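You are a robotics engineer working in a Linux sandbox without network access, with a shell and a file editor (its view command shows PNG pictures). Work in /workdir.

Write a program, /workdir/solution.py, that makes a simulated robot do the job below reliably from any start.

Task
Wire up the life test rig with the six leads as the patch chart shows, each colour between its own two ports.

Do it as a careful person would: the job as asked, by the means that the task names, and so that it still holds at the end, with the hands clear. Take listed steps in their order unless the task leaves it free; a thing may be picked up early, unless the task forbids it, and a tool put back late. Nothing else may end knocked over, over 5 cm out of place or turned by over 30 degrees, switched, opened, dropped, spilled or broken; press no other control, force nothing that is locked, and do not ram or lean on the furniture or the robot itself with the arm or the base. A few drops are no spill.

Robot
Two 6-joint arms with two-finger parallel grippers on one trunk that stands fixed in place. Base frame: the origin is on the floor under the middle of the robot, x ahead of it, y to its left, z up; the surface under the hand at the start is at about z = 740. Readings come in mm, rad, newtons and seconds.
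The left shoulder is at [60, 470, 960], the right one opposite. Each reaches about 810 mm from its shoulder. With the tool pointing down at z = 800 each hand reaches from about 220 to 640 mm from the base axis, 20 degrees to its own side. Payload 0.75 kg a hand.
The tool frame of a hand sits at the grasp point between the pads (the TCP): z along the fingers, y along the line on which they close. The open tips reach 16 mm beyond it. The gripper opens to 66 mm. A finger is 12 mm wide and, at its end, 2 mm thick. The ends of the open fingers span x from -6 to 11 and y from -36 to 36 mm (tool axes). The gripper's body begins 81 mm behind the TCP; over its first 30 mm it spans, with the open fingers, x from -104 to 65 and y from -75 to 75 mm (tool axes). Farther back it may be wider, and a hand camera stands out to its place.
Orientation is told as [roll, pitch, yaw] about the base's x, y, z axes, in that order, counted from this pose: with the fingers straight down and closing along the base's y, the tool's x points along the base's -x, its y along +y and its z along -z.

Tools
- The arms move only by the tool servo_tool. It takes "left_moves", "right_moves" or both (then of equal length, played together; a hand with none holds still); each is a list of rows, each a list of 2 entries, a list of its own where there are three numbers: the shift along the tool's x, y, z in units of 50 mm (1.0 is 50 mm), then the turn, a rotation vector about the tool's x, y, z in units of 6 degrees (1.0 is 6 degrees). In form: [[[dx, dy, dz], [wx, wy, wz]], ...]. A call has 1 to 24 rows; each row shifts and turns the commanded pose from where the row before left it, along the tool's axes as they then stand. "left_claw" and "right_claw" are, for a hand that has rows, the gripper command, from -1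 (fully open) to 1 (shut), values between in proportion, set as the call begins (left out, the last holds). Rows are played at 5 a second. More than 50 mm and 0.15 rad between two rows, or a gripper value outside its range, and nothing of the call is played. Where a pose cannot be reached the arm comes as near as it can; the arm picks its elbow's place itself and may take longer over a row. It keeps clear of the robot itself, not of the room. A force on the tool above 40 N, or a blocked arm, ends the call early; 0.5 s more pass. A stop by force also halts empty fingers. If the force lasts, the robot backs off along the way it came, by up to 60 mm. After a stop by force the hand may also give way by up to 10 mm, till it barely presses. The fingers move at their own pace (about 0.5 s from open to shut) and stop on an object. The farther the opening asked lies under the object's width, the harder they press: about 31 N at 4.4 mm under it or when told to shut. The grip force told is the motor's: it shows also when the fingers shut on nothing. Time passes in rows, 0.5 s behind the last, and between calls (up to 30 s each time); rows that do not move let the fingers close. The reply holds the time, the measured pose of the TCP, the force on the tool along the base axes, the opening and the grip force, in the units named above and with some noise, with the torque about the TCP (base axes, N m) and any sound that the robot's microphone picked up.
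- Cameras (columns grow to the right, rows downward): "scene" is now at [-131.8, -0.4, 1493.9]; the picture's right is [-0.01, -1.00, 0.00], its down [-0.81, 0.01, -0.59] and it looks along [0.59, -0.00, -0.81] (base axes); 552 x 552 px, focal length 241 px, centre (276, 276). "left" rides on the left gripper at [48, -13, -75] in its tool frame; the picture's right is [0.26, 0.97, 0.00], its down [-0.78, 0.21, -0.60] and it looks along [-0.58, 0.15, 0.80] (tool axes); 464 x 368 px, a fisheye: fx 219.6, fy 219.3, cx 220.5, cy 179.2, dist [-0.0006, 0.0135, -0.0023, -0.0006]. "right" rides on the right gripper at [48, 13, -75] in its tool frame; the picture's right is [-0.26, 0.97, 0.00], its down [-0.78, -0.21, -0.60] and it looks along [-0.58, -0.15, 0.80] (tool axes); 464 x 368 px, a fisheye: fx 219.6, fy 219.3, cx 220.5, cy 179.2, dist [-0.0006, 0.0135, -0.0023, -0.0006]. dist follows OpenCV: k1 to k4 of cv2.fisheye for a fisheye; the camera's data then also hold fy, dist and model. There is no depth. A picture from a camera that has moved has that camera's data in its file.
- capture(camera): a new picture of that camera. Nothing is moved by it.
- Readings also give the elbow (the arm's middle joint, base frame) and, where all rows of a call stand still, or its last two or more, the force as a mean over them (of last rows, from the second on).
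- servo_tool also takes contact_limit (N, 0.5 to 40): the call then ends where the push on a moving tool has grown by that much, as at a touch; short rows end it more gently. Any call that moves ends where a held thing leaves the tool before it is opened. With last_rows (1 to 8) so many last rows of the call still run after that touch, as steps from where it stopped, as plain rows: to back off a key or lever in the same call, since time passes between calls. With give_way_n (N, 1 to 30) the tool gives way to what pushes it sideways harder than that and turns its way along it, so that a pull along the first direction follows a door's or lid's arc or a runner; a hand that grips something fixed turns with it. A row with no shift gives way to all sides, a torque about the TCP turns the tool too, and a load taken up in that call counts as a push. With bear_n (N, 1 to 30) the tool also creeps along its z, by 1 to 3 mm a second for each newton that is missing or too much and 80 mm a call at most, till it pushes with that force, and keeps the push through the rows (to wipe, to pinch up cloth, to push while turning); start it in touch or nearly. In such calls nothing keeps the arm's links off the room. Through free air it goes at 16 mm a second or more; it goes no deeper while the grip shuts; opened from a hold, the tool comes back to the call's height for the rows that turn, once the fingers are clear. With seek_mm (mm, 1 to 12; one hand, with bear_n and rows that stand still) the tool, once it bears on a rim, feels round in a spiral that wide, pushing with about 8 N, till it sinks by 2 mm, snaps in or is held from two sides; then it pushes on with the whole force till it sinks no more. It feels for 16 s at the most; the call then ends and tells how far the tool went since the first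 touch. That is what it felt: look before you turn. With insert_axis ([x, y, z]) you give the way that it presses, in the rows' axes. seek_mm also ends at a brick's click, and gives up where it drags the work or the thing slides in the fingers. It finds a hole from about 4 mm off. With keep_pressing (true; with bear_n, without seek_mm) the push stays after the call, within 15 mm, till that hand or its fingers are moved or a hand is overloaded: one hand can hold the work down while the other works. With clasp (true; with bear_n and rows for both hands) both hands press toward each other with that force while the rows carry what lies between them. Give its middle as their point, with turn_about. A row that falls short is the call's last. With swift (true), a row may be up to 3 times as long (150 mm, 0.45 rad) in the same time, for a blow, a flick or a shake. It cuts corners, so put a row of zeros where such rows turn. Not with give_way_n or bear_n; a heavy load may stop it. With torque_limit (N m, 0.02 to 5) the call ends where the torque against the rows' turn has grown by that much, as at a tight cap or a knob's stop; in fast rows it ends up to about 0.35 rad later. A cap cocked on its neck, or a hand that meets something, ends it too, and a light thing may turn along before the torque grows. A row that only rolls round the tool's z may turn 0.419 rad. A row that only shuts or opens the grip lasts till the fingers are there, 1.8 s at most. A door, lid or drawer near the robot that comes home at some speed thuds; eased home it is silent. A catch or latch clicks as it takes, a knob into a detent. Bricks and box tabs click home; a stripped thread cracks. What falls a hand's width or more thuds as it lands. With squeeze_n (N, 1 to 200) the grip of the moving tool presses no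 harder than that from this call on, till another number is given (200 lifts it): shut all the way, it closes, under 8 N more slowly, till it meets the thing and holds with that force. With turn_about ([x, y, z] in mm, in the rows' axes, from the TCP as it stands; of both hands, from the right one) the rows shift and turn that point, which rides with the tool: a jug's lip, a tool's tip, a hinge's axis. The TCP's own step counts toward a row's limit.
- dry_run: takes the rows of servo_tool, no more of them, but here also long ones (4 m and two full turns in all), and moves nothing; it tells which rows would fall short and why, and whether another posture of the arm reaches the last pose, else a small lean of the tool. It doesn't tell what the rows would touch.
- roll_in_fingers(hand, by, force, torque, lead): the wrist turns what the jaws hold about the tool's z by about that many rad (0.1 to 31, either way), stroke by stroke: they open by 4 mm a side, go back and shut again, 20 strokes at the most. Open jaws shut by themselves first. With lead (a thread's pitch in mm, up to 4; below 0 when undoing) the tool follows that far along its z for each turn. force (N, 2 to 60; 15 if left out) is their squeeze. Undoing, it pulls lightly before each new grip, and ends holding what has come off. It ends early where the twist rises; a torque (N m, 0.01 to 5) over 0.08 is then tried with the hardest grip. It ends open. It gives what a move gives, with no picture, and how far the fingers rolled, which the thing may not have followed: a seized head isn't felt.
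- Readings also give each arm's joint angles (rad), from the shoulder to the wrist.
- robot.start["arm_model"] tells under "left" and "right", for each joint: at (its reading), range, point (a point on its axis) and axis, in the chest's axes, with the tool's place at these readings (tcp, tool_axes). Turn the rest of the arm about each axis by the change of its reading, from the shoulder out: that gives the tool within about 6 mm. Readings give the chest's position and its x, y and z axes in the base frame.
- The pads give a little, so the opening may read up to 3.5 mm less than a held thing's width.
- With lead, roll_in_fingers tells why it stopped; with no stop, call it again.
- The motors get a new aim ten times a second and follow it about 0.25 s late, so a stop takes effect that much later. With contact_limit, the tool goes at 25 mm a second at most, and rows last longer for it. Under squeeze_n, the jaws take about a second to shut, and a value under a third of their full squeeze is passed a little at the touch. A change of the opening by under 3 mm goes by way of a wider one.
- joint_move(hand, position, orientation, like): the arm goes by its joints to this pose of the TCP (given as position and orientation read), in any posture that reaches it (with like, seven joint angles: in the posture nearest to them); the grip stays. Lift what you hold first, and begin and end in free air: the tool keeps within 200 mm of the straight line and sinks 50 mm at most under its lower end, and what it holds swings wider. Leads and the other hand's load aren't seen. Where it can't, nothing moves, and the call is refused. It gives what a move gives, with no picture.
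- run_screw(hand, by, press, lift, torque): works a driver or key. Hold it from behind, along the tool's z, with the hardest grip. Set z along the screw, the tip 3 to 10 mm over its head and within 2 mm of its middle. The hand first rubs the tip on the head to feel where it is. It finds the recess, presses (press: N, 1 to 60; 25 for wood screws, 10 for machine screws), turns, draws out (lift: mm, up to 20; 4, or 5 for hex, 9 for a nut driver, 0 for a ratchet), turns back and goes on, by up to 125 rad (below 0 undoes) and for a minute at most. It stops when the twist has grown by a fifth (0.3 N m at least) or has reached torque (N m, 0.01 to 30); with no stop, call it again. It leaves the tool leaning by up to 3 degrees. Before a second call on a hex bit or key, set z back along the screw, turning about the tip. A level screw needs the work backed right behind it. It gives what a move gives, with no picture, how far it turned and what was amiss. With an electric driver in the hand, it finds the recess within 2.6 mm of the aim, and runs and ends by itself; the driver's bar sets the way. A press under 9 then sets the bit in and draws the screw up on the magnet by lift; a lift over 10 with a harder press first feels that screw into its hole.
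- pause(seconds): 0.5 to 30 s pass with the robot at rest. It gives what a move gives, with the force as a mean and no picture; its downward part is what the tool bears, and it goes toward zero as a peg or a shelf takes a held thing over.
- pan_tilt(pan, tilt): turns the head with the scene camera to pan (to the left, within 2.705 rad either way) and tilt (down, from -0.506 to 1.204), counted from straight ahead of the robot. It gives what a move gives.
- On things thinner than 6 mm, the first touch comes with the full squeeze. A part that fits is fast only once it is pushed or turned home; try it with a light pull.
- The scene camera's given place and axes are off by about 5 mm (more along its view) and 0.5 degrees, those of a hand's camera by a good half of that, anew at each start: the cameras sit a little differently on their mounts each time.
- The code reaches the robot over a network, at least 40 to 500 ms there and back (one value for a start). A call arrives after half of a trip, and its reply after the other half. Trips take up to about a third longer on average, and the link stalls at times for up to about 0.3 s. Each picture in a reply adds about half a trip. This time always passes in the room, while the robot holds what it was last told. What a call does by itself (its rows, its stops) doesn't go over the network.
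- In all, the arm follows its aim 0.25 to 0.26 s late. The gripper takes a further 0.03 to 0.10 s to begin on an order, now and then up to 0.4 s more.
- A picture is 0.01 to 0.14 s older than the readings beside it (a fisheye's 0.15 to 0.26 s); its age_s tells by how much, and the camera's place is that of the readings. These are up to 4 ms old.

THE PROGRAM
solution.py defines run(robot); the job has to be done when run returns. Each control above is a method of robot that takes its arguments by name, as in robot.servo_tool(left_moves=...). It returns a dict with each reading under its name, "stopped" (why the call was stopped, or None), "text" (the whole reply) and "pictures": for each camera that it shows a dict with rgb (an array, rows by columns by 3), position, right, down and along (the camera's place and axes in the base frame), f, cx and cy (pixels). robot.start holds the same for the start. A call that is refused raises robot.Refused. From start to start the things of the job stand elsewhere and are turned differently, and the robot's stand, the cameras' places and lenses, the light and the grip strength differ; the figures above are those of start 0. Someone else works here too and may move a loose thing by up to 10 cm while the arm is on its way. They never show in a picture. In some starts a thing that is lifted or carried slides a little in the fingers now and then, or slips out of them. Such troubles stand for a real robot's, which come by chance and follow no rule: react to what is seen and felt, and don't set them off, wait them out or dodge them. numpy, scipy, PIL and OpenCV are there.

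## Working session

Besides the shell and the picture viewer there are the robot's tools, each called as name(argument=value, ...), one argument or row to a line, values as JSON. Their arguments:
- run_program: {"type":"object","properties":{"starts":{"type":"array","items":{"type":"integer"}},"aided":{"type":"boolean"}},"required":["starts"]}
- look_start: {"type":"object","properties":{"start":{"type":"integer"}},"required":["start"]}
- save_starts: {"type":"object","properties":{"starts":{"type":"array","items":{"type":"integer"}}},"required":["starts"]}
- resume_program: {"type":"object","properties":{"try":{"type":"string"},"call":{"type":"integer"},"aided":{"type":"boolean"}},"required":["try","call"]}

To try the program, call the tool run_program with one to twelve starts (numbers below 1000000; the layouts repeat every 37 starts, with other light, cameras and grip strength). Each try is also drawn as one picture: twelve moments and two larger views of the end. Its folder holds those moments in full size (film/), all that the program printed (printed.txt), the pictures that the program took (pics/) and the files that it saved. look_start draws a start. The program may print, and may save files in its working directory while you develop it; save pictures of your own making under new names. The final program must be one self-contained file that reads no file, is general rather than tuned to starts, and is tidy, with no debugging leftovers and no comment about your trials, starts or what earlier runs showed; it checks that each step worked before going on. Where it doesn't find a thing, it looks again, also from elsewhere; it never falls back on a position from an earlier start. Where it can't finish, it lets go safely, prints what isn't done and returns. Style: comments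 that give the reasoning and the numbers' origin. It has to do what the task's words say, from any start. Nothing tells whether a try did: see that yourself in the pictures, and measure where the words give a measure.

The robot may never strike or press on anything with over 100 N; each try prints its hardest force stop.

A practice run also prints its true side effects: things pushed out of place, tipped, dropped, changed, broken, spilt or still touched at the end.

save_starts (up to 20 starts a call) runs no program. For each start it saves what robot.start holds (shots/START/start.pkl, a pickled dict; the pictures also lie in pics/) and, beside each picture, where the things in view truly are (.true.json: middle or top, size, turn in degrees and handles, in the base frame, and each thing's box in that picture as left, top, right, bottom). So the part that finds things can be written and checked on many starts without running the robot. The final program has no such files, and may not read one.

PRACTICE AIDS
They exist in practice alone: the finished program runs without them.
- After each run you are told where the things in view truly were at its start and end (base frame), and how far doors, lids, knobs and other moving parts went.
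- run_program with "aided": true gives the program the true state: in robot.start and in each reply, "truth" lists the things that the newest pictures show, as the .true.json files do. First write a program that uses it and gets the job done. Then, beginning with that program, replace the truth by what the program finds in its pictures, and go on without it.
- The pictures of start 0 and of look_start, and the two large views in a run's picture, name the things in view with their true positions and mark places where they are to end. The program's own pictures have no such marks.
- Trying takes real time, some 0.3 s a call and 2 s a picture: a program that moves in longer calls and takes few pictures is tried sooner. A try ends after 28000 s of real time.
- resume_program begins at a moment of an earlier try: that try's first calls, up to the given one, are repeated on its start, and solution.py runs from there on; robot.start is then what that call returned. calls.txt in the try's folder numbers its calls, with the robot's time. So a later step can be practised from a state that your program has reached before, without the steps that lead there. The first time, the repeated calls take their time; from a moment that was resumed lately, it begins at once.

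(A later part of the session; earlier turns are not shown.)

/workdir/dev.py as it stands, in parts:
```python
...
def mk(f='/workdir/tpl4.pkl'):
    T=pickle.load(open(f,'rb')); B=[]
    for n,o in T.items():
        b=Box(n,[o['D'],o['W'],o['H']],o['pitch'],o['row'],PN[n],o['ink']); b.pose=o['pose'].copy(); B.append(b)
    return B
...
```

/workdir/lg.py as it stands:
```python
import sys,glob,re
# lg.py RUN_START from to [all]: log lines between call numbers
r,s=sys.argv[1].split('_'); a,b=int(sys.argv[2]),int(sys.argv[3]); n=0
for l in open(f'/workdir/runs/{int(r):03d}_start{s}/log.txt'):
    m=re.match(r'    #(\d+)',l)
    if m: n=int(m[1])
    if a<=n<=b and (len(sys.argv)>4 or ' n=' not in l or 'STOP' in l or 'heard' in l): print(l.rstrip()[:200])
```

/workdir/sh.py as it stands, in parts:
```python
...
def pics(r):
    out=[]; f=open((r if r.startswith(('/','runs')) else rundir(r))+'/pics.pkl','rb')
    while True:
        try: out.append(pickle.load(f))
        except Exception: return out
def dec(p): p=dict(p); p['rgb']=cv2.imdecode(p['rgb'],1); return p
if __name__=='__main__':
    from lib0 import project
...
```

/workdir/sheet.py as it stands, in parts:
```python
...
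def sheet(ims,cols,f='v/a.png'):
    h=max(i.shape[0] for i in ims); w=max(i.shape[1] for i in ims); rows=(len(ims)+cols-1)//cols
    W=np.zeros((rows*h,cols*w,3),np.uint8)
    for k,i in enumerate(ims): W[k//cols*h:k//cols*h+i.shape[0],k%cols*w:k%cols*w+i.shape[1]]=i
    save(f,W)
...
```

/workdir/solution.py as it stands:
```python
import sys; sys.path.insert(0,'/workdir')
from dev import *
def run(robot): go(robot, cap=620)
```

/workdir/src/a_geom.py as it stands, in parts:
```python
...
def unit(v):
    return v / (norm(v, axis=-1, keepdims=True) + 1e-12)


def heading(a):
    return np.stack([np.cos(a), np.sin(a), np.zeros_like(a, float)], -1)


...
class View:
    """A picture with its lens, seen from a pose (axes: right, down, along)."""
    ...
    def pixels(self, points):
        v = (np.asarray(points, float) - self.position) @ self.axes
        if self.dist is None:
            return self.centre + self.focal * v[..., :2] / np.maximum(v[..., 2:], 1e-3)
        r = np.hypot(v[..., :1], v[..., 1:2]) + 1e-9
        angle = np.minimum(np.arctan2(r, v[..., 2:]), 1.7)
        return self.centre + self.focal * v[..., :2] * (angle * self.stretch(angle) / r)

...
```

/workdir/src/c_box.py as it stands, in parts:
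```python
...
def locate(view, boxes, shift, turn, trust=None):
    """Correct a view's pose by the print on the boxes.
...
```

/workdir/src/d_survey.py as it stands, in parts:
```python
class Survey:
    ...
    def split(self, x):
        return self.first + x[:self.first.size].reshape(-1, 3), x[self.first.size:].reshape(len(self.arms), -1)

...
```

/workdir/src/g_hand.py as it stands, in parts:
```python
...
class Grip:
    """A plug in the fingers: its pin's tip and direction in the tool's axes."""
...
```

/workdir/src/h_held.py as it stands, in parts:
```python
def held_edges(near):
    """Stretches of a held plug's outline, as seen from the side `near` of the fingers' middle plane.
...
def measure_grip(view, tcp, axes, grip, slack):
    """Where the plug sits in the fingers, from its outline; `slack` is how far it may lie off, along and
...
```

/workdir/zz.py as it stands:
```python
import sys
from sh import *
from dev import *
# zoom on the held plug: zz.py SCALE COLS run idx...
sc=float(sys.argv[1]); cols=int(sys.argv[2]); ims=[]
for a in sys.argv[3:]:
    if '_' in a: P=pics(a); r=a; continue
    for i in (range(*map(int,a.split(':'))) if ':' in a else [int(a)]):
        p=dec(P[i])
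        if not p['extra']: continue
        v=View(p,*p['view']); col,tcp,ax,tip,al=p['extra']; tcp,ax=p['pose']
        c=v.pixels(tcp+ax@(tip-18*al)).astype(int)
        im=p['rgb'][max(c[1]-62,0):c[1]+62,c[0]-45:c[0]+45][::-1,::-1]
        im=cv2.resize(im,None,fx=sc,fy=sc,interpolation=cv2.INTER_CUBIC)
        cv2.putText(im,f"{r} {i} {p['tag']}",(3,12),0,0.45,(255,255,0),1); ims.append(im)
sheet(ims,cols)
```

```bash
cd /workdir && python sh.py 1 3 25_8 29 46 25_7 28 36 25_12 29 33 25_4 20 45 49
```

```text
(no output)
```

View /workdir/v/a.png

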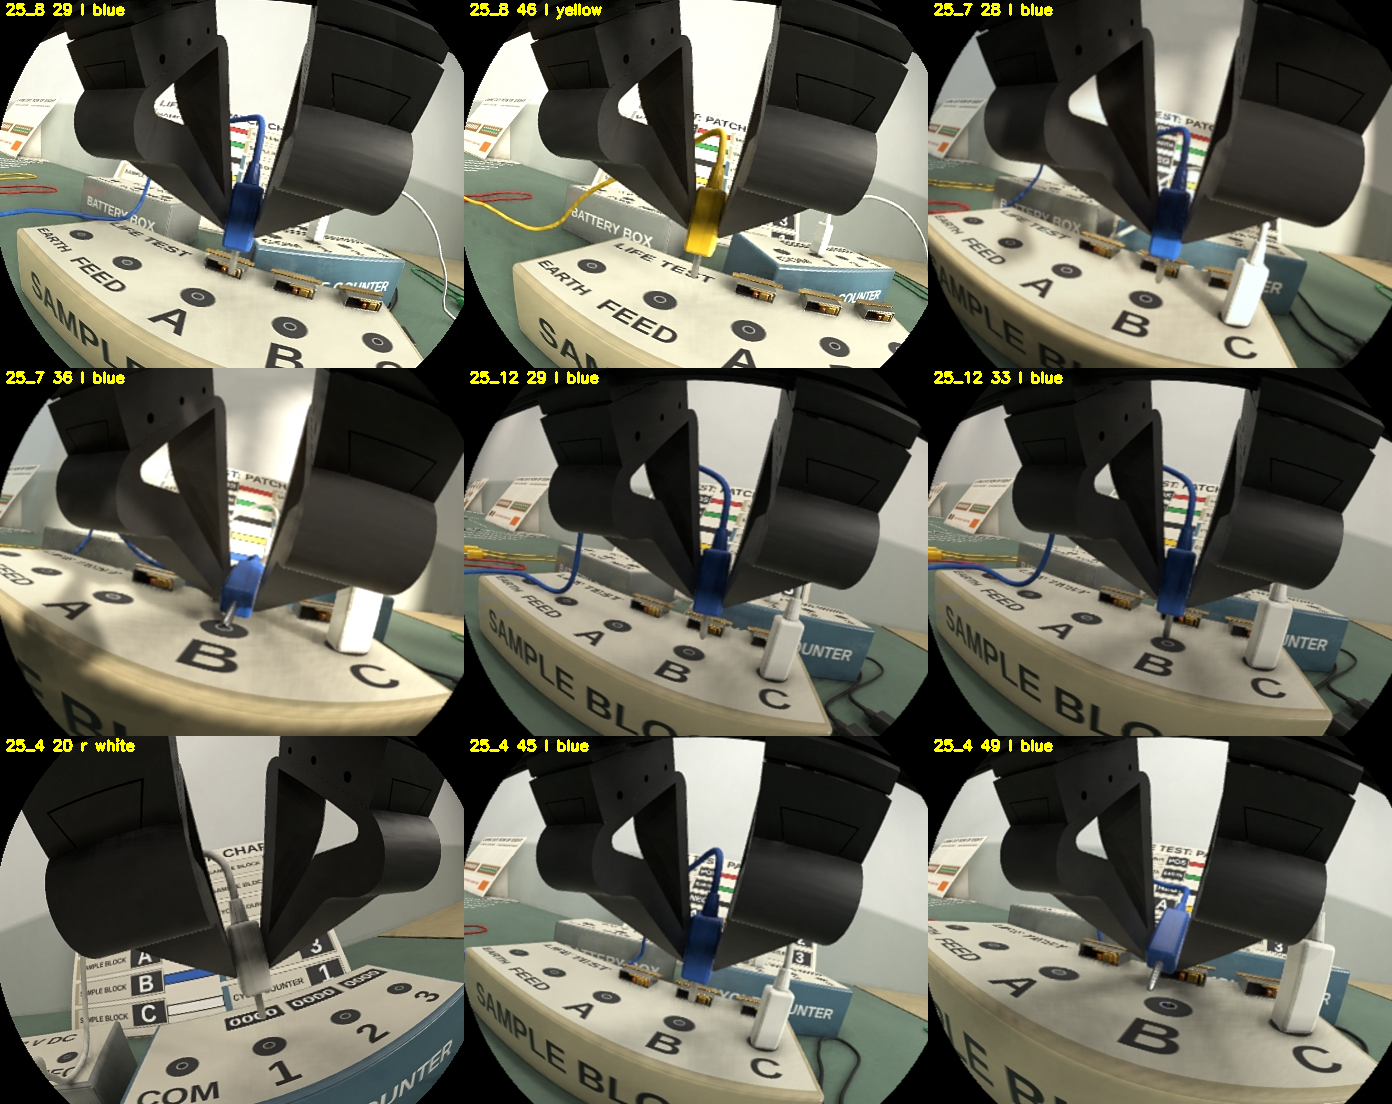

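```bash
cd /workdir && python lg.py 25_8 100 142 all | cut -c1-150; python sh.py 1 3 25_8 20 22 23 24 25 25_6 53:57 >/dev/null; python lg.py 25_6 296 333 all | cut -c1-150
```

```text
    #100 [179.5] r n=4 (261 -222 798) F (-2.00 -2.00 -7.0) op 26.80
== white
    #101 [180.8] r n=3 (290 -210 877) F (-1.00 -0.00 -7.0) op 65.70
    #102 [181.6] r n=1 (291 -210 878) F (-1.00 1.00 -8.0) op 65.70
    #103 pic 20 right inspect
inspect right (260 -220 746) [[(255 -221) -2.30 0.92]]
plan white lead in counter 1 right (255 -221) -2.30 0.65 None
    #104 [184.2] r n=5 (264 -219 796) F (-7.0 -10.0 2.00) op 26.80
    #105 [185.0] r n=1 (264 -218 795) F (-8.0 -10.0 2.00) op 26.80
    #106 pic 21 right hover
hover [[(0.77 0.86) 0.01 0.94]]
    #107 [186.5] r n=2 (263 -221 776) F (3.0 3.0 4.0) op 26.80
    #108 [187.3] r n=1 (260 -221 762) F (-6.0 -8.0 5.0) op 26.80
    #109 [188.6] r n=3 (261 -220 753) F (-11.0 -12.0 17.0) op 26.90
    #110 [189.4] r n=1 (261 -220 753) F (5.0 9.0 3.0) op 26.80
touch (0.22 -1.25 -1.95)
    #111 [190.4] r n=1 (262 -221 753) F (1.00 2.00 1.00) op 11.50
    #112 [191.2] r n=1 (262 -221 753) F (1.00 1.00 0.00) op 11.50
    #113 pic 22 right grip
grip (26.0 0.00 28.6) (25.0 1.54 27.8) (0.80 0.00 0.61) 6.46
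insert (1.06 0.84 1.29 -1.22 0.85 1.80)
    #114 [197.2] r n=24 (443 -54 1080) F (-2.00 -3.0 2.00) op 11.50
    #115 [199.6] r n=9 (476 -13.2 851) F (-1.00 -2.00 4.0) op 11.50
    #116 [200.4] r n=1 (476 -13.0 850) F (-2.00 -3.0 5.0) op 11.50
    #117 pic 23 right white
sight 12 goal (1.33 -0.62 0.53) tip (24.6 0.96 27.6) 5.61 off (-1.28 4.2 11.2)
  miss (-2.70 1.81) 11.20
    #118 [202.8] r n=6 (478 -11.7 853) F (5.0 7.0 0.00) op 11.50
  miss (0.16 3.0) 13.70
    #119 [204.7] r n=6 (478 -17.5 847) F (6.0 10.0 -2.00) op 11.50
  miss (-0.00 -2.15) 7.36
    #120 [206.5] r n=6 (478 -16.1 848) F (5.0 9.0 -1.00) op 11.50
  miss (-0.56 -0.80) 8.76
    #121 [208.1] r n=5 (476 -17.8 839) F (2.00 4.0 5.0) op 11.50
  entry (-1.37 -1.10 -0.55)
    #122 [209.2] r n=2 (476 -16.9 836) F (1.00 -2.00 8.0) op 11.50
  push 6.00 0 (-0.48 -0.40 -2.98)
    #123 [210.2] r n=2 (477 -16.8 831) F (6.0 5.0 9.0) op 11.50
  push 9.00 0 (-0.12 -0.38 -7.9)
    #124 [211.2] r n=2 (477 -16.6 825) F (2.00 3.0 13.0) op 11.50  [heard: snap]
  push 12.00 0 (-0.03 -0.27 -13.9)
    #125 [212.2] r n=2 (477 -16.6 825) F (-0.00 2.00 20.0) op 11.50
  push 14.00 0 (0.25 -0.37 -14.0)
    #126 [213.0] r n=1 (476 -16.2 825) F (4.0 9.0 2.00) op 11.50
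    #127 [213.8] r n=1 (476 -16.2 825) F (5.0 10.0 -0.00) op 11.50
    #128 pic 24 right white
sight 9 goal (1.56 -0.57 0.70) tip (23.8 1.26 26.9) 4.55 off (-0.45 0.23 -13.1)
PECK 0 True 14.02 standing 0.69
    #129 [215.5] r n=1 (477 -17.7 824) F (2.00 3.0 0.00) op 21.60
    #130 [217.1] r n=5 (445 -19.9 860) F (7.0 14.0 -6.0) op 21.60
== blue
    #131 [219.7] r n=23 (401 -147 907) F (-2.00 -2.00 -5.0) op 21.80 STOP stopped in row 10 (right hand): the force on the tool passed its limit at 40
travel stopped stopped in row 10 (right hand): the force on the tool passed its limit at 40 N (the readings are from after the stop); the commanded po
    #132 [220.9] r n=17 (395 -162 896) F (0.00 1.00 -5.0) op 21.70 STOP stopped in row 3 (right hand): the force on the tool passed its limit at 40 N 
travel stopped stopped in row 3 (right hand): the force on the tool passed its limit at 40 N (the readings are from after the stop); the commanded pos
    #133 [222.3] r n=17 (391 -166 897) F (1.00 0.00 -7.0) op 21.70 STOP stopped in row 4 (right hand): the force on the tool passed its limit at 40 N 
travel stopped stopped in row 4 (right hand): the force on the tool passed its limit at 40 N (the readings are from after the stop); the commanded pos
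TROUBLE stopped in row 4 (right hand): the force on the tool passed its limit at 40 N (the readings are from after the stop); the commanded pose is no
== blue
    #134 [223.7] r n=17 (386 -172 895) F (-1.00 0.00 -6.0) op 21.60 STOP stopped in row 4 (right hand): the force on the tool passed its limit at 40 N
travel stopped stopped in row 4 (right hand): the force on the tool passed its limit at 40 N (the readings are from after the stop); the commanded pos
    #135 [225.0] r n=17 (382 -177 896) F (-1.00 0.00 -7.0) op 21.70 STOP stopped in row 4 (right hand): the force on the tool passed its limit at 40 N
travel stopped stopped in row 4 (right hand): the force on the tool passed its limit at 40 N (the readings are from after the stop); the commanded pos
    #136 [226.4] r n=16 (378 -182 896) F (-1.00 0.00 -7.0) op 21.70 STOP stopped in row 4 (right hand): the force on the tool passed its limit at 40 N
travel stopped stopped in row 4 (right hand): the force on the tool passed its limit at 40 N (the readings are from after the stop); the commanded pos
TROUBLE stopped in row 4 (right hand): the force on the tool passed its limit at 40 N (the readings are from after the stop); the commanded pose is no
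== blue
    #137 [227.8] r n=16 (375 -185 896) F (0.00 1.00 -9.0) op 21.80 STOP stopped in row 4 (right hand): the force on the tool passed its limit at 40 N 
travel stopped stopped in row 4 (right hand): the force on the tool passed its limit at 40 N (the readings are from after the stop); the commanded pos
    #138 [229.2] r n=16 (371 -190 894) F (-1.00 -0.00 -7.0) op 21.80 STOP stopped in row 4 (right hand): the force on the tool passed its limit at 40 
travel stopped stopped in row 4 (right hand): the force on the tool passed its limit at 40 N (the readings are from after the stop); the commanded pos
    #139 [230.5] r n=16 (368 -197 892) F (-0.00 1.00 -7.0) op 22.10 STOP stopped in row 4 (right hand): the force on the tool passed its limit at 40 N
travel stopped stopped in row 4 (right hand): the force on the tool passed its limit at 40 N (the readings are from after the stop); the commanded pos
TROUBLE stopped in row 4 (right hand): the force on the tool passed its limit at 40 N (the readings are from after the stop); the commanded pose is no
== blue
    #140 [231.8] r n=16 (365 -202 904) F (-7.0 -8.0 0.00) op 22.00 STOP stopped in row 4 (right hand): the force on the tool passed its limit at 40 N 
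travel stopped stopped in row 4 (right hand): the force on the tool passed its limit at 40 N (the readings are from after the stop); the commanded pos
    #141 [235.6] r n=15 (286 -501 1019) F (2.00 0.00 -7.0) op 22.00  [heard: thud]
    #142 pic 25 scene
scene blue [[(285 330) 2.79 0.85] [(269 296) 2.76 0.84] [(443 211) -0.33 0.54] [(428 -73) 1.85 0.50] [(473 -150) -0.31 0.49]]
    #296 pic 53 right inspect
inspect right (340 -140 746) [[(339 -137) -1.36 0.93] [(315 -87) -1.93 0.93]]
plan black lead in counter COM left (339 -137) -1.36 0.65 None
    #297 [488.9] r n=13 (289 -502 1022) F (10.0 -1.00 1.00) op 66.10
    #298 [494.6] l n=24 (328 -83 917) F (-6.0 14.0 0.00) op 27.10
    #299 [496.3] l n=5 (328 -139 795) F (1.00 -3.0 5.0) op 27.10
    #300 [497.2] l n=1 (328 -139 793) F (1.00 -1.00 4.0) op 27.10
    #301 pic 54 left hover
hover [[(0.57 -1.13) 0.01 0.92]]
    #302 [499.0] l n=2 (327 -139 776) F (0.00 0.00 4.0) op 27.10
    #303 [499.9] l n=1 (325 -137 761) F (-2.00 7.0 4.0) op 27.10
    #304 [501.2] l n=3 (326 -138 753) F (-7.0 12.0 7.0) op 26.90
    #305 [502.1] l n=1 (327 -138 753) F (6.0 -10.0 1.00) op 27.00
touch (0.62 0.06 -1.75)
    #306 [503.2] l n=1 (329 -137 753) F (9.0 -15.0 -0.00) op 12.00
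    #307 [504.1] l n=1 (329 -137 753) F (8.0 -14.0 -0.00) op 12.00
    #308 pic 55 left grip
grip (26.6 0.00 29.2) (25.8 1.38 28.5) (0.79 0.00 0.61) 3.54
insert (-0.89 0.78 1.41 1.35 0.62 -1.78)
    #309 [510.2] l n=24 (536 57 879) F (1.00 -3.0 4.0) op 12.10
    #310 [511.1] l n=1 (534 58 856) F (2.00 -3.0 4.0) op 12.10
    #311 [512.0] l n=1 (534 58 856) F (1.00 -2.00 4.0) op 12.10
    #312 pic 56 left black
sight 12 goal (-0.30 0.78 0.43) tip (25.1 -0.37 28.0) 5.66 off (1.09 -6.2 14.6)
  miss (-1.49 -3.8) 14.62
    #313 [514.7] l n=6 (534 61 851) F (3.0 -5.0 2.00) op 12.10
  miss (-2.26 -1.37) 10.33
    #314 [516.6] l n=6 (534 64 848) F (2.00 -2.00 0.00) op 12.10
  miss (-2.38 1.05) 7.42
    #315 [518.7] l n=6 (536 63 852) F (4.0 -5.0 -0.00) op 12.00
  miss (0.23 0.97) 11.05
    #316 [520.4] l n=5 (535 65 840) F (1.00 -3.0 6.0) op 12.00
  entry (0.37 1.93 -1.01)
    #317 [521.7] l n=2 (534 65 834) F (-3.0 2.00 8.0) op 12.40
  push 6.00 0 (-1.52 1.58 -7.0)
    #318 [522.9] l n=2 (534 64 827) F (-9.0 7.0 15.0) op 12.30  [heard: snap]
  push 9.00 0 (-1.13 1.00 -13.7)
    #319 [524.0] l n=2 (535 63 826) F (-13.0 10.0 22.0) op 12.10
  push 11.00 0 (0.27 0.43 -14.4)
    #320 [524.9] l n=1 (534 63 827) F (2.00 -0.00 0.00) op 12.10
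    #321 [525.8] l n=1 (534 63 827) F (3.0 1.00 -0.00) op 12.10
    #322 pic 57 left black
sight 5 goal (-0.16 0.81 0.97) tip (24.6 0.01 27.6) 2.94 off (0.02 0.70 -14.1)
PECK 0 True 14.43 standing -0.00
    #323 [527.8] l n=1 (534 62 827) F (6.0 -6.0 -0.00) op 21.90
    #324 [529.5] l n=5 (499 67 861) F (9.0 -12.0 -8.0) op 21.90
== black
    #325 [532.0] l n=22 (446 167 908) F (-1.00 0.00 -5.0) op 21.90 STOP stopped in row 9 (left hand): the force on the tool passed its limit at 40 N (
travel stopped stopped in row 9 (left hand): the force on the tool passed its limit at 40 N (the readings are from after the stop); the commanded pose
    #326 [533.3] l n=16 (436 183 903) F (-6.0 8.0 1.00) op 21.90 STOP stopped in row 3 (left hand): the force on the tool passed its limit at 40 N (th
travel stopped stopped in row 3 (left hand): the force on the tool passed its limit at 40 N (the readings are from after the stop); the commanded pose
    #327 [534.8] l n=16 (419 206 901) F (-2.00 2.00 -1.00) op 23.80 STOP stopped in row 4 (left hand): the force on the tool passed its limit at 40 N 
travel stopped stopped in row 4 (left hand): the force on the tool passed its limit at 40 N (the readings are from after the stop); the commanded pose
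TROUBLE stopped in row 4 (left hand): the force on the tool passed its limit at 40 N (the readings are from after the stop); the commanded pose is now
== black
    #328 [536.1] l n=15 (408 222 900) F (-6.0 6.0 -0.00) op 27.90 STOP stopped in row 3 (left hand): the force on the tool passed its limit at 40 N (t
travel stopped stopped in row 3 (left hand): the force on the tool passed its limit at 40 N (the readings are from after the stop); the commanded pose
    #329 [537.5] l n=14 (397 240 900) F (-0.00 1.00 -2.00) op 30.30 STOP stopped in row 4 (left hand): the force on the tool passed its limit at 40 N 
travel stopped stopped in row 4 (left hand): the force on the tool passed its limit at 40 N (the readings are from after the stop); the commanded pose
    #330 [539.0] l n=13 (385 258 902) F (2.00 -2.00 -3.0) op 32.10 STOP stopped in row 4 (left hand): the force on the tool passed its limit at 40 N (
travel stopped stopped in row 4 (left hand): the force on the tool passed its limit at 40 N (the readings are from after the stop); the commanded pose
TROUBLE stopped in row 4 (left hand): the force on the tool passed its limit at 40 N (the readings are from after the stop); the commanded pose is now
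== black
    #331 [540.5] l n=13 (368 290 905) F (-6.0 6.0 -0.00) op 32.10 STOP stopped in row 4 (left hand): the force on the tool passed its limit at 40 N (t
travel stopped stopped in row 4 (left hand): the force on the tool passed its limit at 40 N (the readings are from after the stop); the commanded pose
    #332 [543.5] l n=11 (293 498 1024) F (2.00 0.00 -8.0) op 29.00
    #333 pic 58 scene
scene black [[(370 -4.1) 0.77 0.85] [(314 196) -2.70 0.64] [(290 238) 1.72 0.58] [(326 259) 1.54 0.58] [(559 131) -2.81 0.58]]
```

View /workdir/v/a.png

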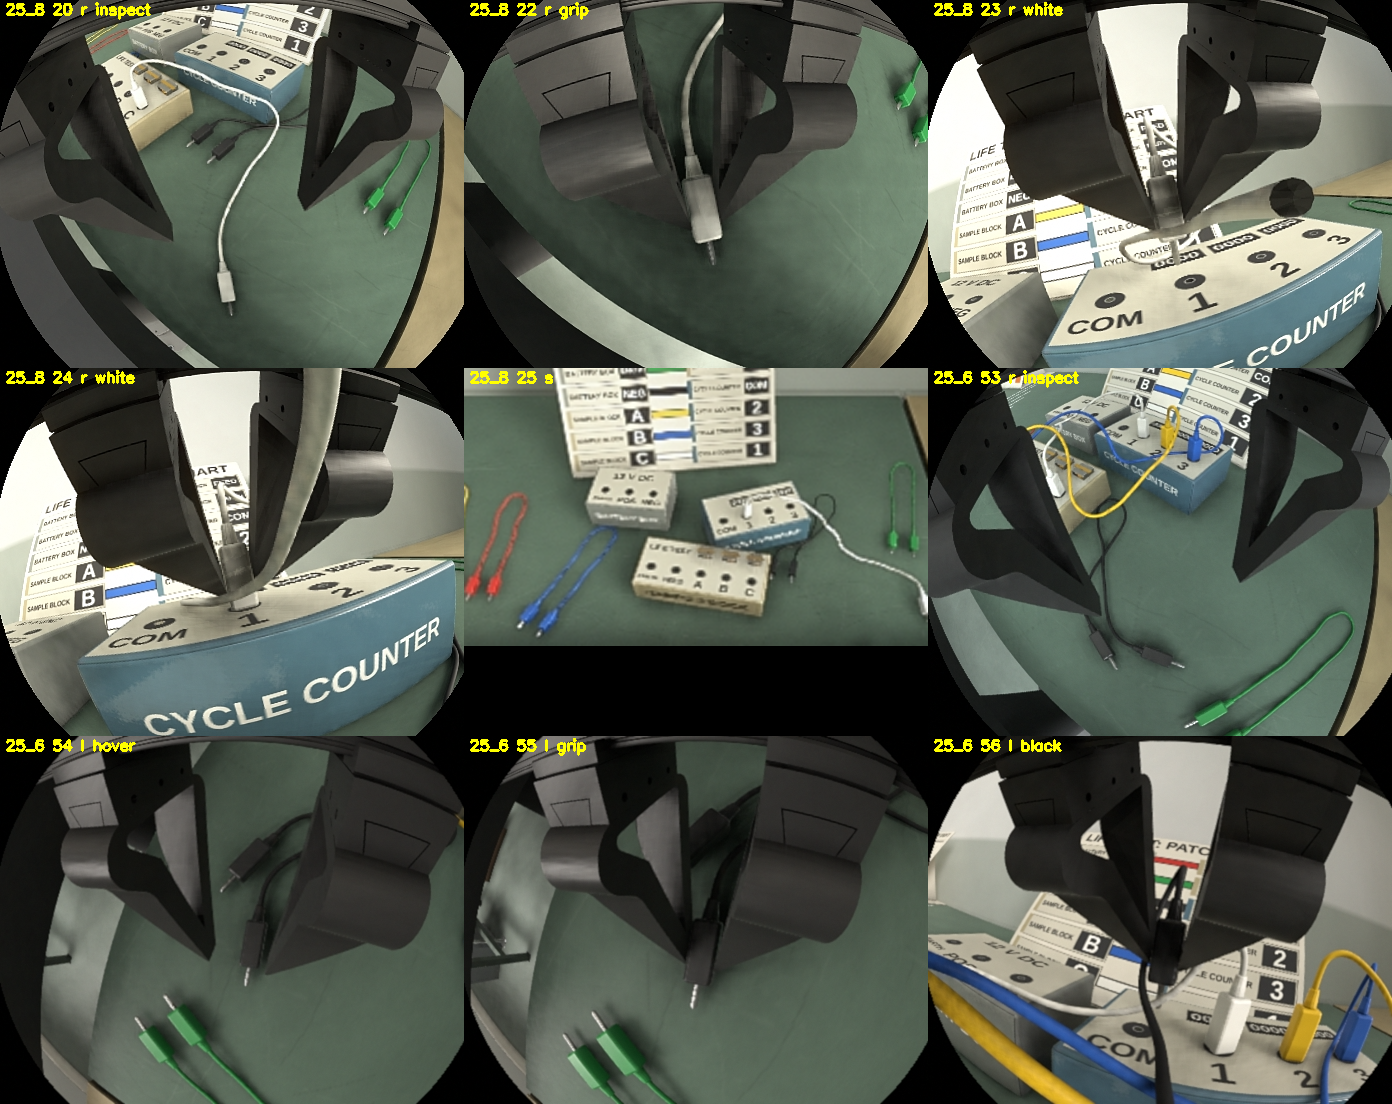

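```bash
cd /workdir && ls runs/025_start6/film; python sh.py 1 3 25_6 57:66
```

```text
00_0s.png
01_41s.png
02_70s.png
03_113s.png
04_147s.png
05_201s.png
06_245s.png
07_321s.png
08_387s.png
09_503s.png
10_573s.png
11_626s.png
```

View /workdir/v/a.png

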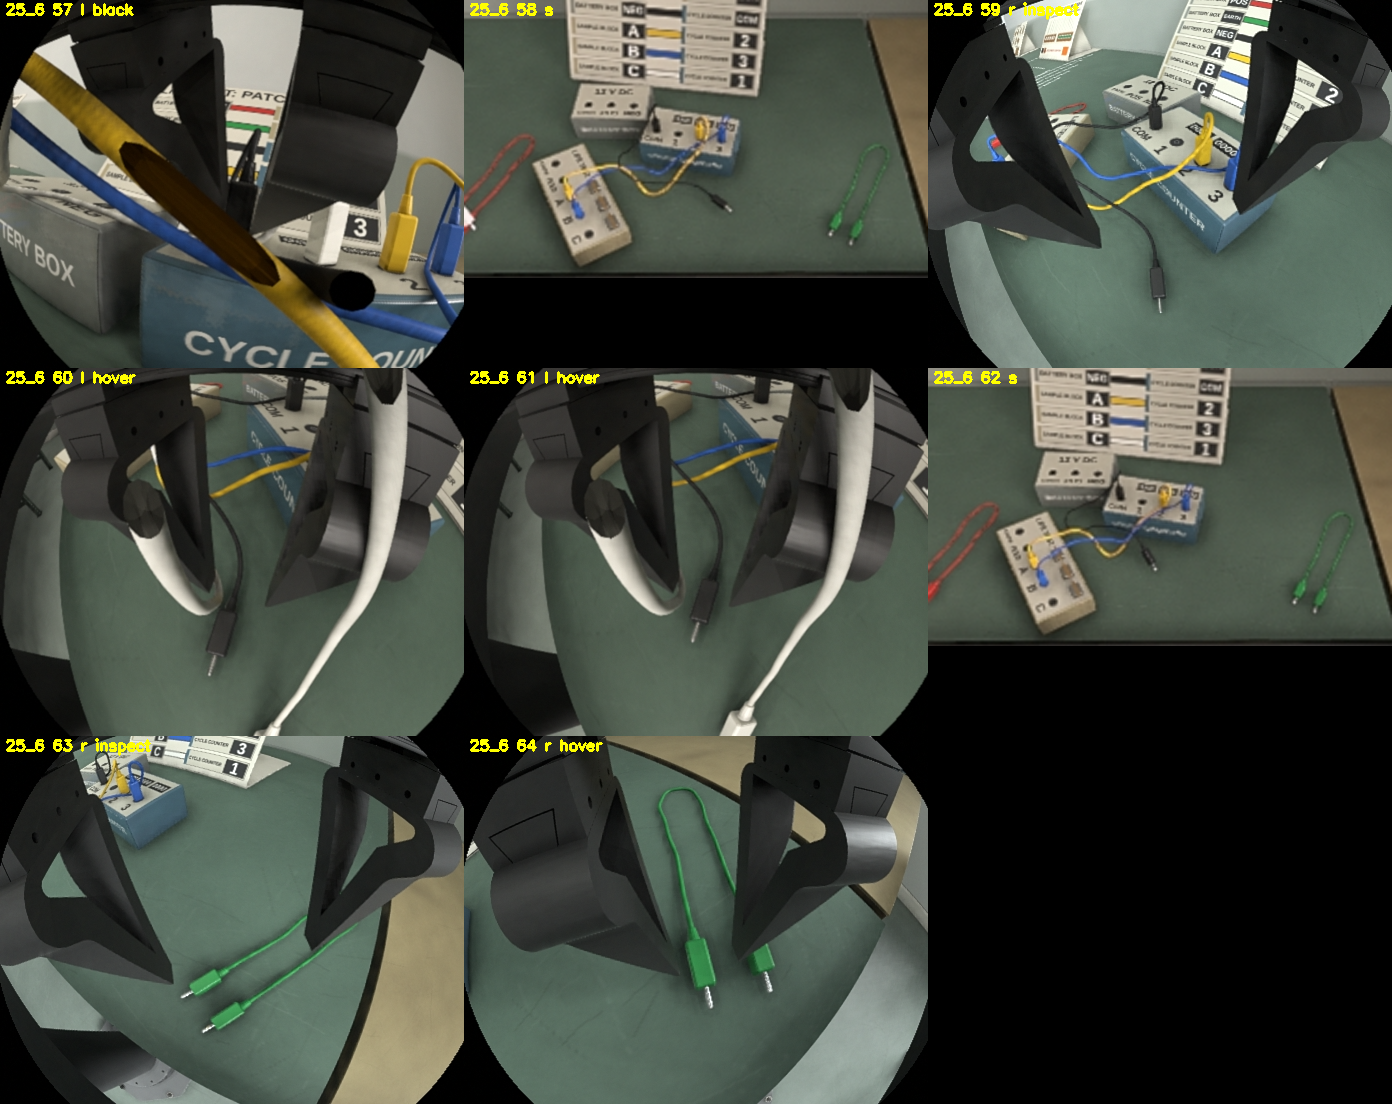

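View /workdir/runs/025_start6/film.png

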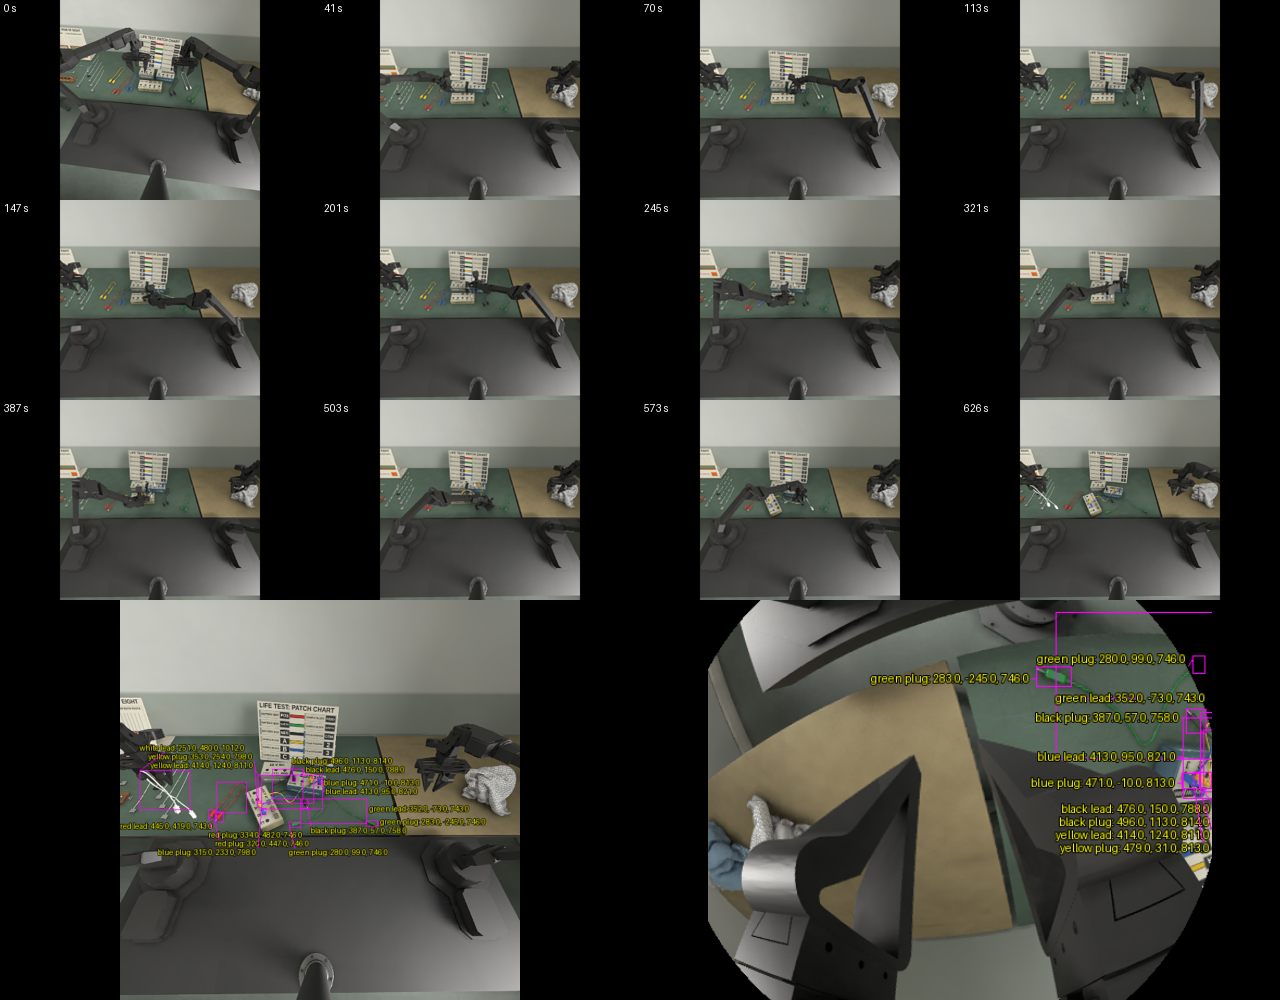

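```bash
cd /workdir && python lg.py 25_4 76 120 | cut -c1-130; python lg.py 25_7 122 166 | cut -c1-130; python zz.py 2.4 6 25_4 19:25 25_7 27:33 25_12 28:34
```

```text
    #76 pic 17 right inspect
inspect right (334 -321 746) [[(332 -318) -1.92 0.96] [(351 -265) 1.22 0.49]]
plan white lead in counter 1 right (332 -318) -1.92 0.65 None
    #79 pic 18 right hover
hover [[(-1.85 0.33) 0.00 0.96]]
touch (-0.63 1.80 -3.4)
    #86 pic 19 right grip
grip (27.6 0.00 29.2) (27.4 -0.43 29.1) (0.80 0.00 0.60) 5.92
insert (0.99 0.75 1.46 -1.24 0.79 1.90)
    #90 pic 20 right white
sight 12 goal (-1.67 1.41 -0.34) tip (26.5 -1.31 28.4) 4.87 off (2.04 0.11 14.0)
  miss (0.06 -2.87) 13.96
  miss (-1.07 2.12) 9.95
  miss (0.32 -0.09) 9.13
  entry (-0.56 -1.45 -1.14)
  push 6.00 0 (0.71 -0.73 -2.00)
    #96 pic 21 right white
sight 13 goal (-1.83 1.56 -0.26) tip (26.9 -1.49 28.7) 5.12 off (1.04 -1.07 -2.71)
PECK 0 False 2.00 standing 11.86
  touch says -6.27
  miss (-4.0 -0.23) -0.26
  miss (-3.2 -0.86) 0.24
  miss (0.76 -1.25) 3.75
  miss (0.60 0.05) 5.79
  entry (0.45 0.06 0.27)
  push 6.00 0 (0.78 -0.04 0.15)
    #103 pic 22 right white
sight 13 goal (-1.59 1.51 -0.59) tip (28.8 -0.42 23.9) 5.58 off (0.55 0.42 -0.76)
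PECK 1 False -0.15 standing 13.48
  touch says -1.70
  miss (-1.26 -0.20) -0.27
  miss (-0.57 1.85) 3.97
  miss (1.01 0.55) 6.97
  miss (0.84 -1.27) 5.26
  miss (0.27 -1.08) 4.66
  entry (0.57 0.18 0.32)
  push 6.00 0 (0.68 0.13 0.24)
    #111 pic 23 right white
sight 13 goal (-1.43 1.67 -0.46) tip (29.5 -0.12 23.2) 5.59 off (0.62 0.29 -0.56)
PECK 2 False -0.24 standing 13.73
  touch says -1.23
  miss (0.98 1.25) -0.27
  miss (-1.29 1.11) 2.66
  miss (0.77 -0.85) 4.47
  miss (0.49 -0.54) 4.76
  entry (-1.09 -1.85 -0.47)
  push 6.00 0 (-0.96 -1.71 -0.68)
    #118 pic 24 right white
sight 13 goal (-1.68 1.67 -0.58) tip (30.1 0.14 23.0) 5.76 off (-0.71 -1.54 -1.24)
PECK 3 False 0.68 standing 12.51
  touch says -2.70
  miss (-0.95 6.5) -1.24
  miss (-1.06 0.53) 2.69
  miss (0.54 -1.23) 4.68
    #122 pic 25 left inspect
inspect left (243 126 746) [[(245 127) -2.97 0.95] [(223 153) -2.92 0.90]]
plan blue lead in sample B left (223 153) -2.92 0.65 None
    #125 pic 26 left hover
hover [[(0.38 0.71) -0.00 0.84]]
touch (-0.01 1.46 0.28)
    #132 pic 27 left grip
grip (26.9 0.00 29.1) (24.8 -0.97 27.6) (0.80 -0.00 0.60) 4.47
insert (-1.41 0.92 1.17 1.10 1.08 -1.85)
    #135 pic 28 left blue
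sight 10 goal (0.24 0.05 0.10) tip (25.6 -0.50 28.2) 5.07 off (0.35 -3.6 10.1)
  miss (-0.40 -0.89) 10.10
  miss (0.85 0.09) 10.35
  miss (-0.42 0.88) 7.22
  entry (0.25 1.88 0.51)
  push 6.00 0 (0.33 1.54 0.22)
    #141 pic 29 left blue
sight 11 goal (0.24 -0.25 0.23) tip (25.9 -0.79 28.4) 6.03 off (0.32 1.45 -0.36)
PECK 0 False -0.22 standing 13.88
  touch says -0.81
  miss (0.05 1.36) -0.21
  miss (-2.02 -1.30) 1.97
  miss (1.20 1.62) 2.47
  miss (0.22 0.69) 3.37
  entry (1.37 0.63 0.20)
  push 6.00 0 (1.50 0.62 -0.08)
    #148 pic 30 left blue
sight 10 goal (0.44 0.06 0.02) tip (26.3 -0.63 28.3) 5.94 off (1.23 0.57 -0.54)
PECK 1 False 0.08 standing 14.09
  touch says -1.22
  miss (0.08 1.46) -0.27
  miss (-1.73 -2.92) 2.09
  miss (1.90 1.49) 1.50
  miss (0.03 0.25) 2.20
  miss (-0.04 -0.26) 2.90
  miss (-0.28 0.10) 3.32
  entry (0.99 0.34 0.20)
  push 6.00 0 (1.28 0.20 0.16)
    #157 pic 31 left blue
sight 10 goal (0.54 -0.03 0.37) tip (26.5 -0.65 27.8) 6.04 off (1.12 0.28 -0.45)
PECK 2 False -0.16 standing 14.12
  touch says -1.01
  miss (1.40 -0.87) -0.27
  miss (-1.78 -1.21) -0.84
  miss (1.34 0.91) 1.98
  miss (0.54 0.82) 3.88
  entry (0.90 2.56 -0.20)
  push 6.00 0 (1.12 2.07 -0.27)
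    #164 pic 32 left blue
sight 10 goal (0.39 -0.11 0.24) tip (26.8 -0.64 27.5) 5.88 off (1.28 2.18 -0.36)
PECK 3 False 0.27 standing 14.38
  touch says -0.82
  miss (8.7 0.82) -0.22
  miss (-2.70 -4.3) 0.01
  miss (1.60 3.6) 0.09
```

View /workdir/v/a.png

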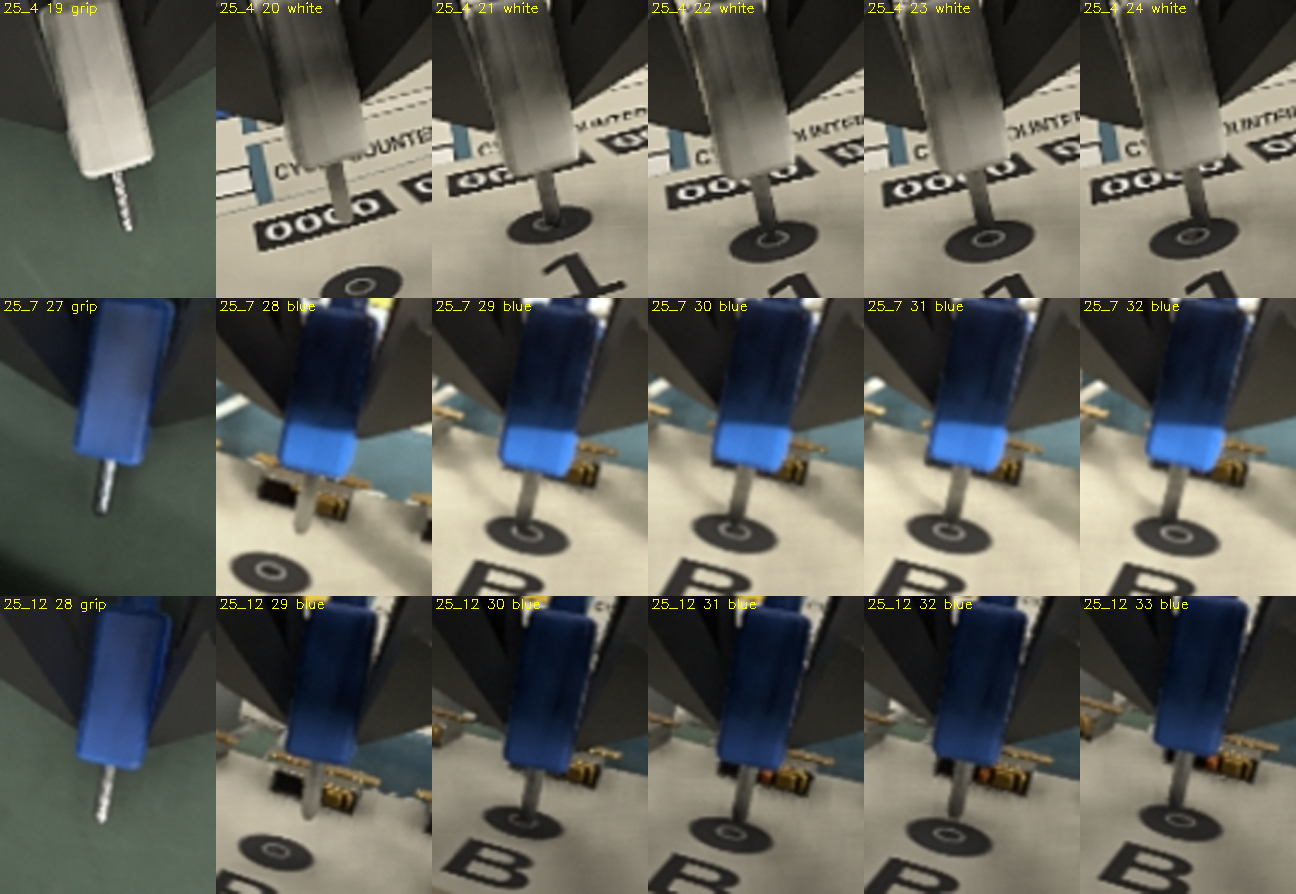

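```bash
cd /workdir && cat > zo.py <<'EOF'
import sys
from sh import *
from dev import *
B=mk()
def analyse(p,slack=(3,1)):
    v=View(p,*p['view']); col,_,_,tip,al=p['extra']; tcp,ax=p['pose']
    for b,x in zip(B,p['boxes']): b.pose=x
    w=p['job'].split(); box=[b for b in B if b.name==w[3]][0]
    loc=locate(v,B,2,0.015,box); g,c=measure_grip(v,tcp,ax,Grip(tip,al),slack)
    return v,loc,g,box,w[4],tcp,ax
if __name__=='__main__':
  sc=float(sys.argv[1]); cols=int(sys.argv[2]); ims=[]
  for a in sys.argv[3:]:
    if '_' in a: P=pics(a); r=a; continue
    for i in (range(*map(int,a.split(':'))) if ':' in a else [int(a)]):
        p=dec(P[i])
        if not p['extra']: continue
        v,loc,g,box,port,tcp,ax=analyse(p)
        c=v.pixels(tcp+ax@(g.tip-5*g.along)).astype(int); o=c-[25,32]
        im=cv2.resize(p['rgb'][o[1]:o[1]+64,o[0]:o[0]+50],None,fx=sc,fy=sc,interpolation=cv2.INTER_CUBIC)
        def dot(px,col,r=2): cv2.circle(im,tuple(np.round((px-o+.5)*sc-.5).astype(int)),r,col,-1)
        frame=np.array([g.along,[0,1,0],unit(np.cross([0,1,0],g.along))]); pts,_=held_edges(np.sign(((v.position-tcp)@ax-g.tip)[1]))
        for q in v.pixels(tcp+(g.tip+pts.reshape(-1,3)@frame)@ax.T): dot(q,(255,0,255),1)
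        if loc:
            dot(loc[0].pixels(box.port(port)),(0,255,0))
            for q in loc[0].pixels(box.port(port)+7.5*heading(np.arange(0,6.28,.4))): dot(q,(0,255,0),1)
        im=np.ascontiguousarray(im[::-1,::-1]); cv2.putText(im,f"{r} {i}",(3,12),0,0.45,(255,255,0),1); ims.append(im)
  sheet(ims,cols)
EOF
python zo.py 4.5 6 25_4 19:25 25_7 27:33 25_12 28:34
```

```text
(no output)
```

View /workdir/v/a.png

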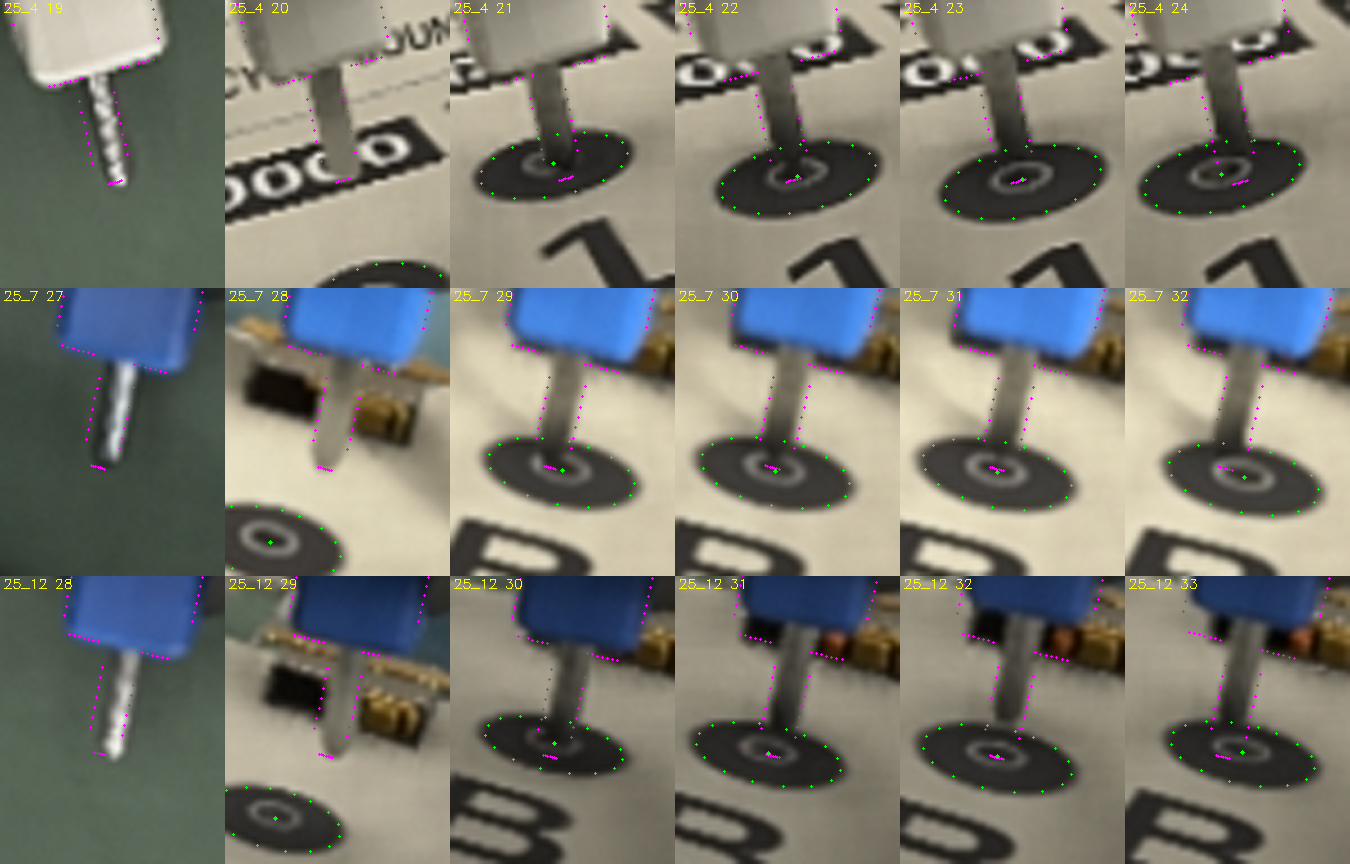

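```bash
cd /workdir && grep -l seek_mm runs/*/calls.txt runs/*/solution.py old/*/*.py old/*.py 2>/dev/null | head -20; for f in $(grep -l seek_mm runs/*/calls.txt | head -6); do echo $f; grep seek_mm $f | cut -c1-400 | head -5; done; grep -h -i "seek\|felt\|first touch" runs/00*/printed.txt runs/01*/printed.txt runs/01*/log.txt 2>/dev/null | cut -c1-300 | head -30
```

```text
runs/013_start0/solution.py
#1 [94.4] left n=3 {'bear_n': 10, 'seek_mm': 6} [442.5, -64.3, 812.6] F [-1.8, -0.1, 2.6] op 11.9 stopped in row 3 (left hand): it sank and bears again, or is held from two sides; the commanded pose is now the measured one ["left hand out of reach, approached as far as the arm can: row 3 (row 3: the
```

```bash
cd /workdir && head -c 1500 runs/025_start4/calls.txt; echo; ls old old/*
```

```text
1 2.0 s joint_move
2 4.0 s joint_move
3 5.0 s pan_tilt
4 6.1 s pause
5 6.2 s capture
6 20.2 s servo_tool
7 20.9 s servo_tool
8 21.0 s capture
9 24.8 s servo_tool
10 25.6 s servo_tool
11 25.7 s capture
12 31.1 s servo_tool
13 31.9 s servo_tool
14 31.9 s capture
15 39.0 s servo_tool
16 40.7 s servo_tool
17 41.5 s servo_tool
18 41.6 s capture
19 48.3 s servo_tool
20 52.4 s servo_tool
21 53.2 s servo_tool
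22 53.2 s capture
23 58.0 s servo_tool
24 58.7 s servo_tool
25 58.8 s capture
26 65.2 s servo_tool
27 66.0 s servo_tool
28 66.1 s capture
29 73.2 s servo_tool
30 74.4 s servo_tool
31 75.1 s servo_tool
32 75.2 s capture
33 83.5 s servo_tool
34 83.6 s capture
35 86.4 s servo_tool
36 87.2 s servo_tool
37 87.2 s capture
38 90.5 s servo_tool
39 91.3 s servo_tool
40 91.3 s capture
41 92.7 s servo_tool
42 93.5 s servo_tool
43 94.8 s servo_tool
44 95.5 s servo_tool
45 96.5 s servo_tool
46 97.3 s servo_tool
47 97.3 s capture
48 103.1 s servo_tool
49 103.9 s servo_tool
50 104.7 s servo_tool
51 104.7 s capture
52 106.9 s servo_tool
53 108.7 s servo_tool
54 110.5 s servo_tool
55 112.1 s servo_tool
56 113.0 s servo_tool
57 113.8 s servo_tool
58 113.9 s capture
59 116.2 s servo_tool
60 118.0 s servo_tool
61 119.8 s servo_tool
62 121.3 s servo_tool
63 122.3 s servo_tool
64 123.3 s servo_tool
65 124.3 s servo_tool
66 125.2 s servo_tool
67 126.0 s servo_tool
68 126.8 s servo_tool
69 126.8 s capture
70 128.2 s servo_tool
71 129.8 s servo_tool
72 135.4 s servo_tool
73 135.4 s capture
74 138.1 s se
old:
src_022
src_025

old/src_022:
a_geom.py
b_arm.py
c_box.py
d_survey.py
e_plug.py
f_chart.py
g_hand.py
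h_held.py
i_job.py

old/src_025:
a_geom.py
b_arm.py
c_box.py
d_survey.py
e_plug.py
f_chart.py
g_hand.py
h_held.py
i_cell.py
j_insert.py
k_job.py
```

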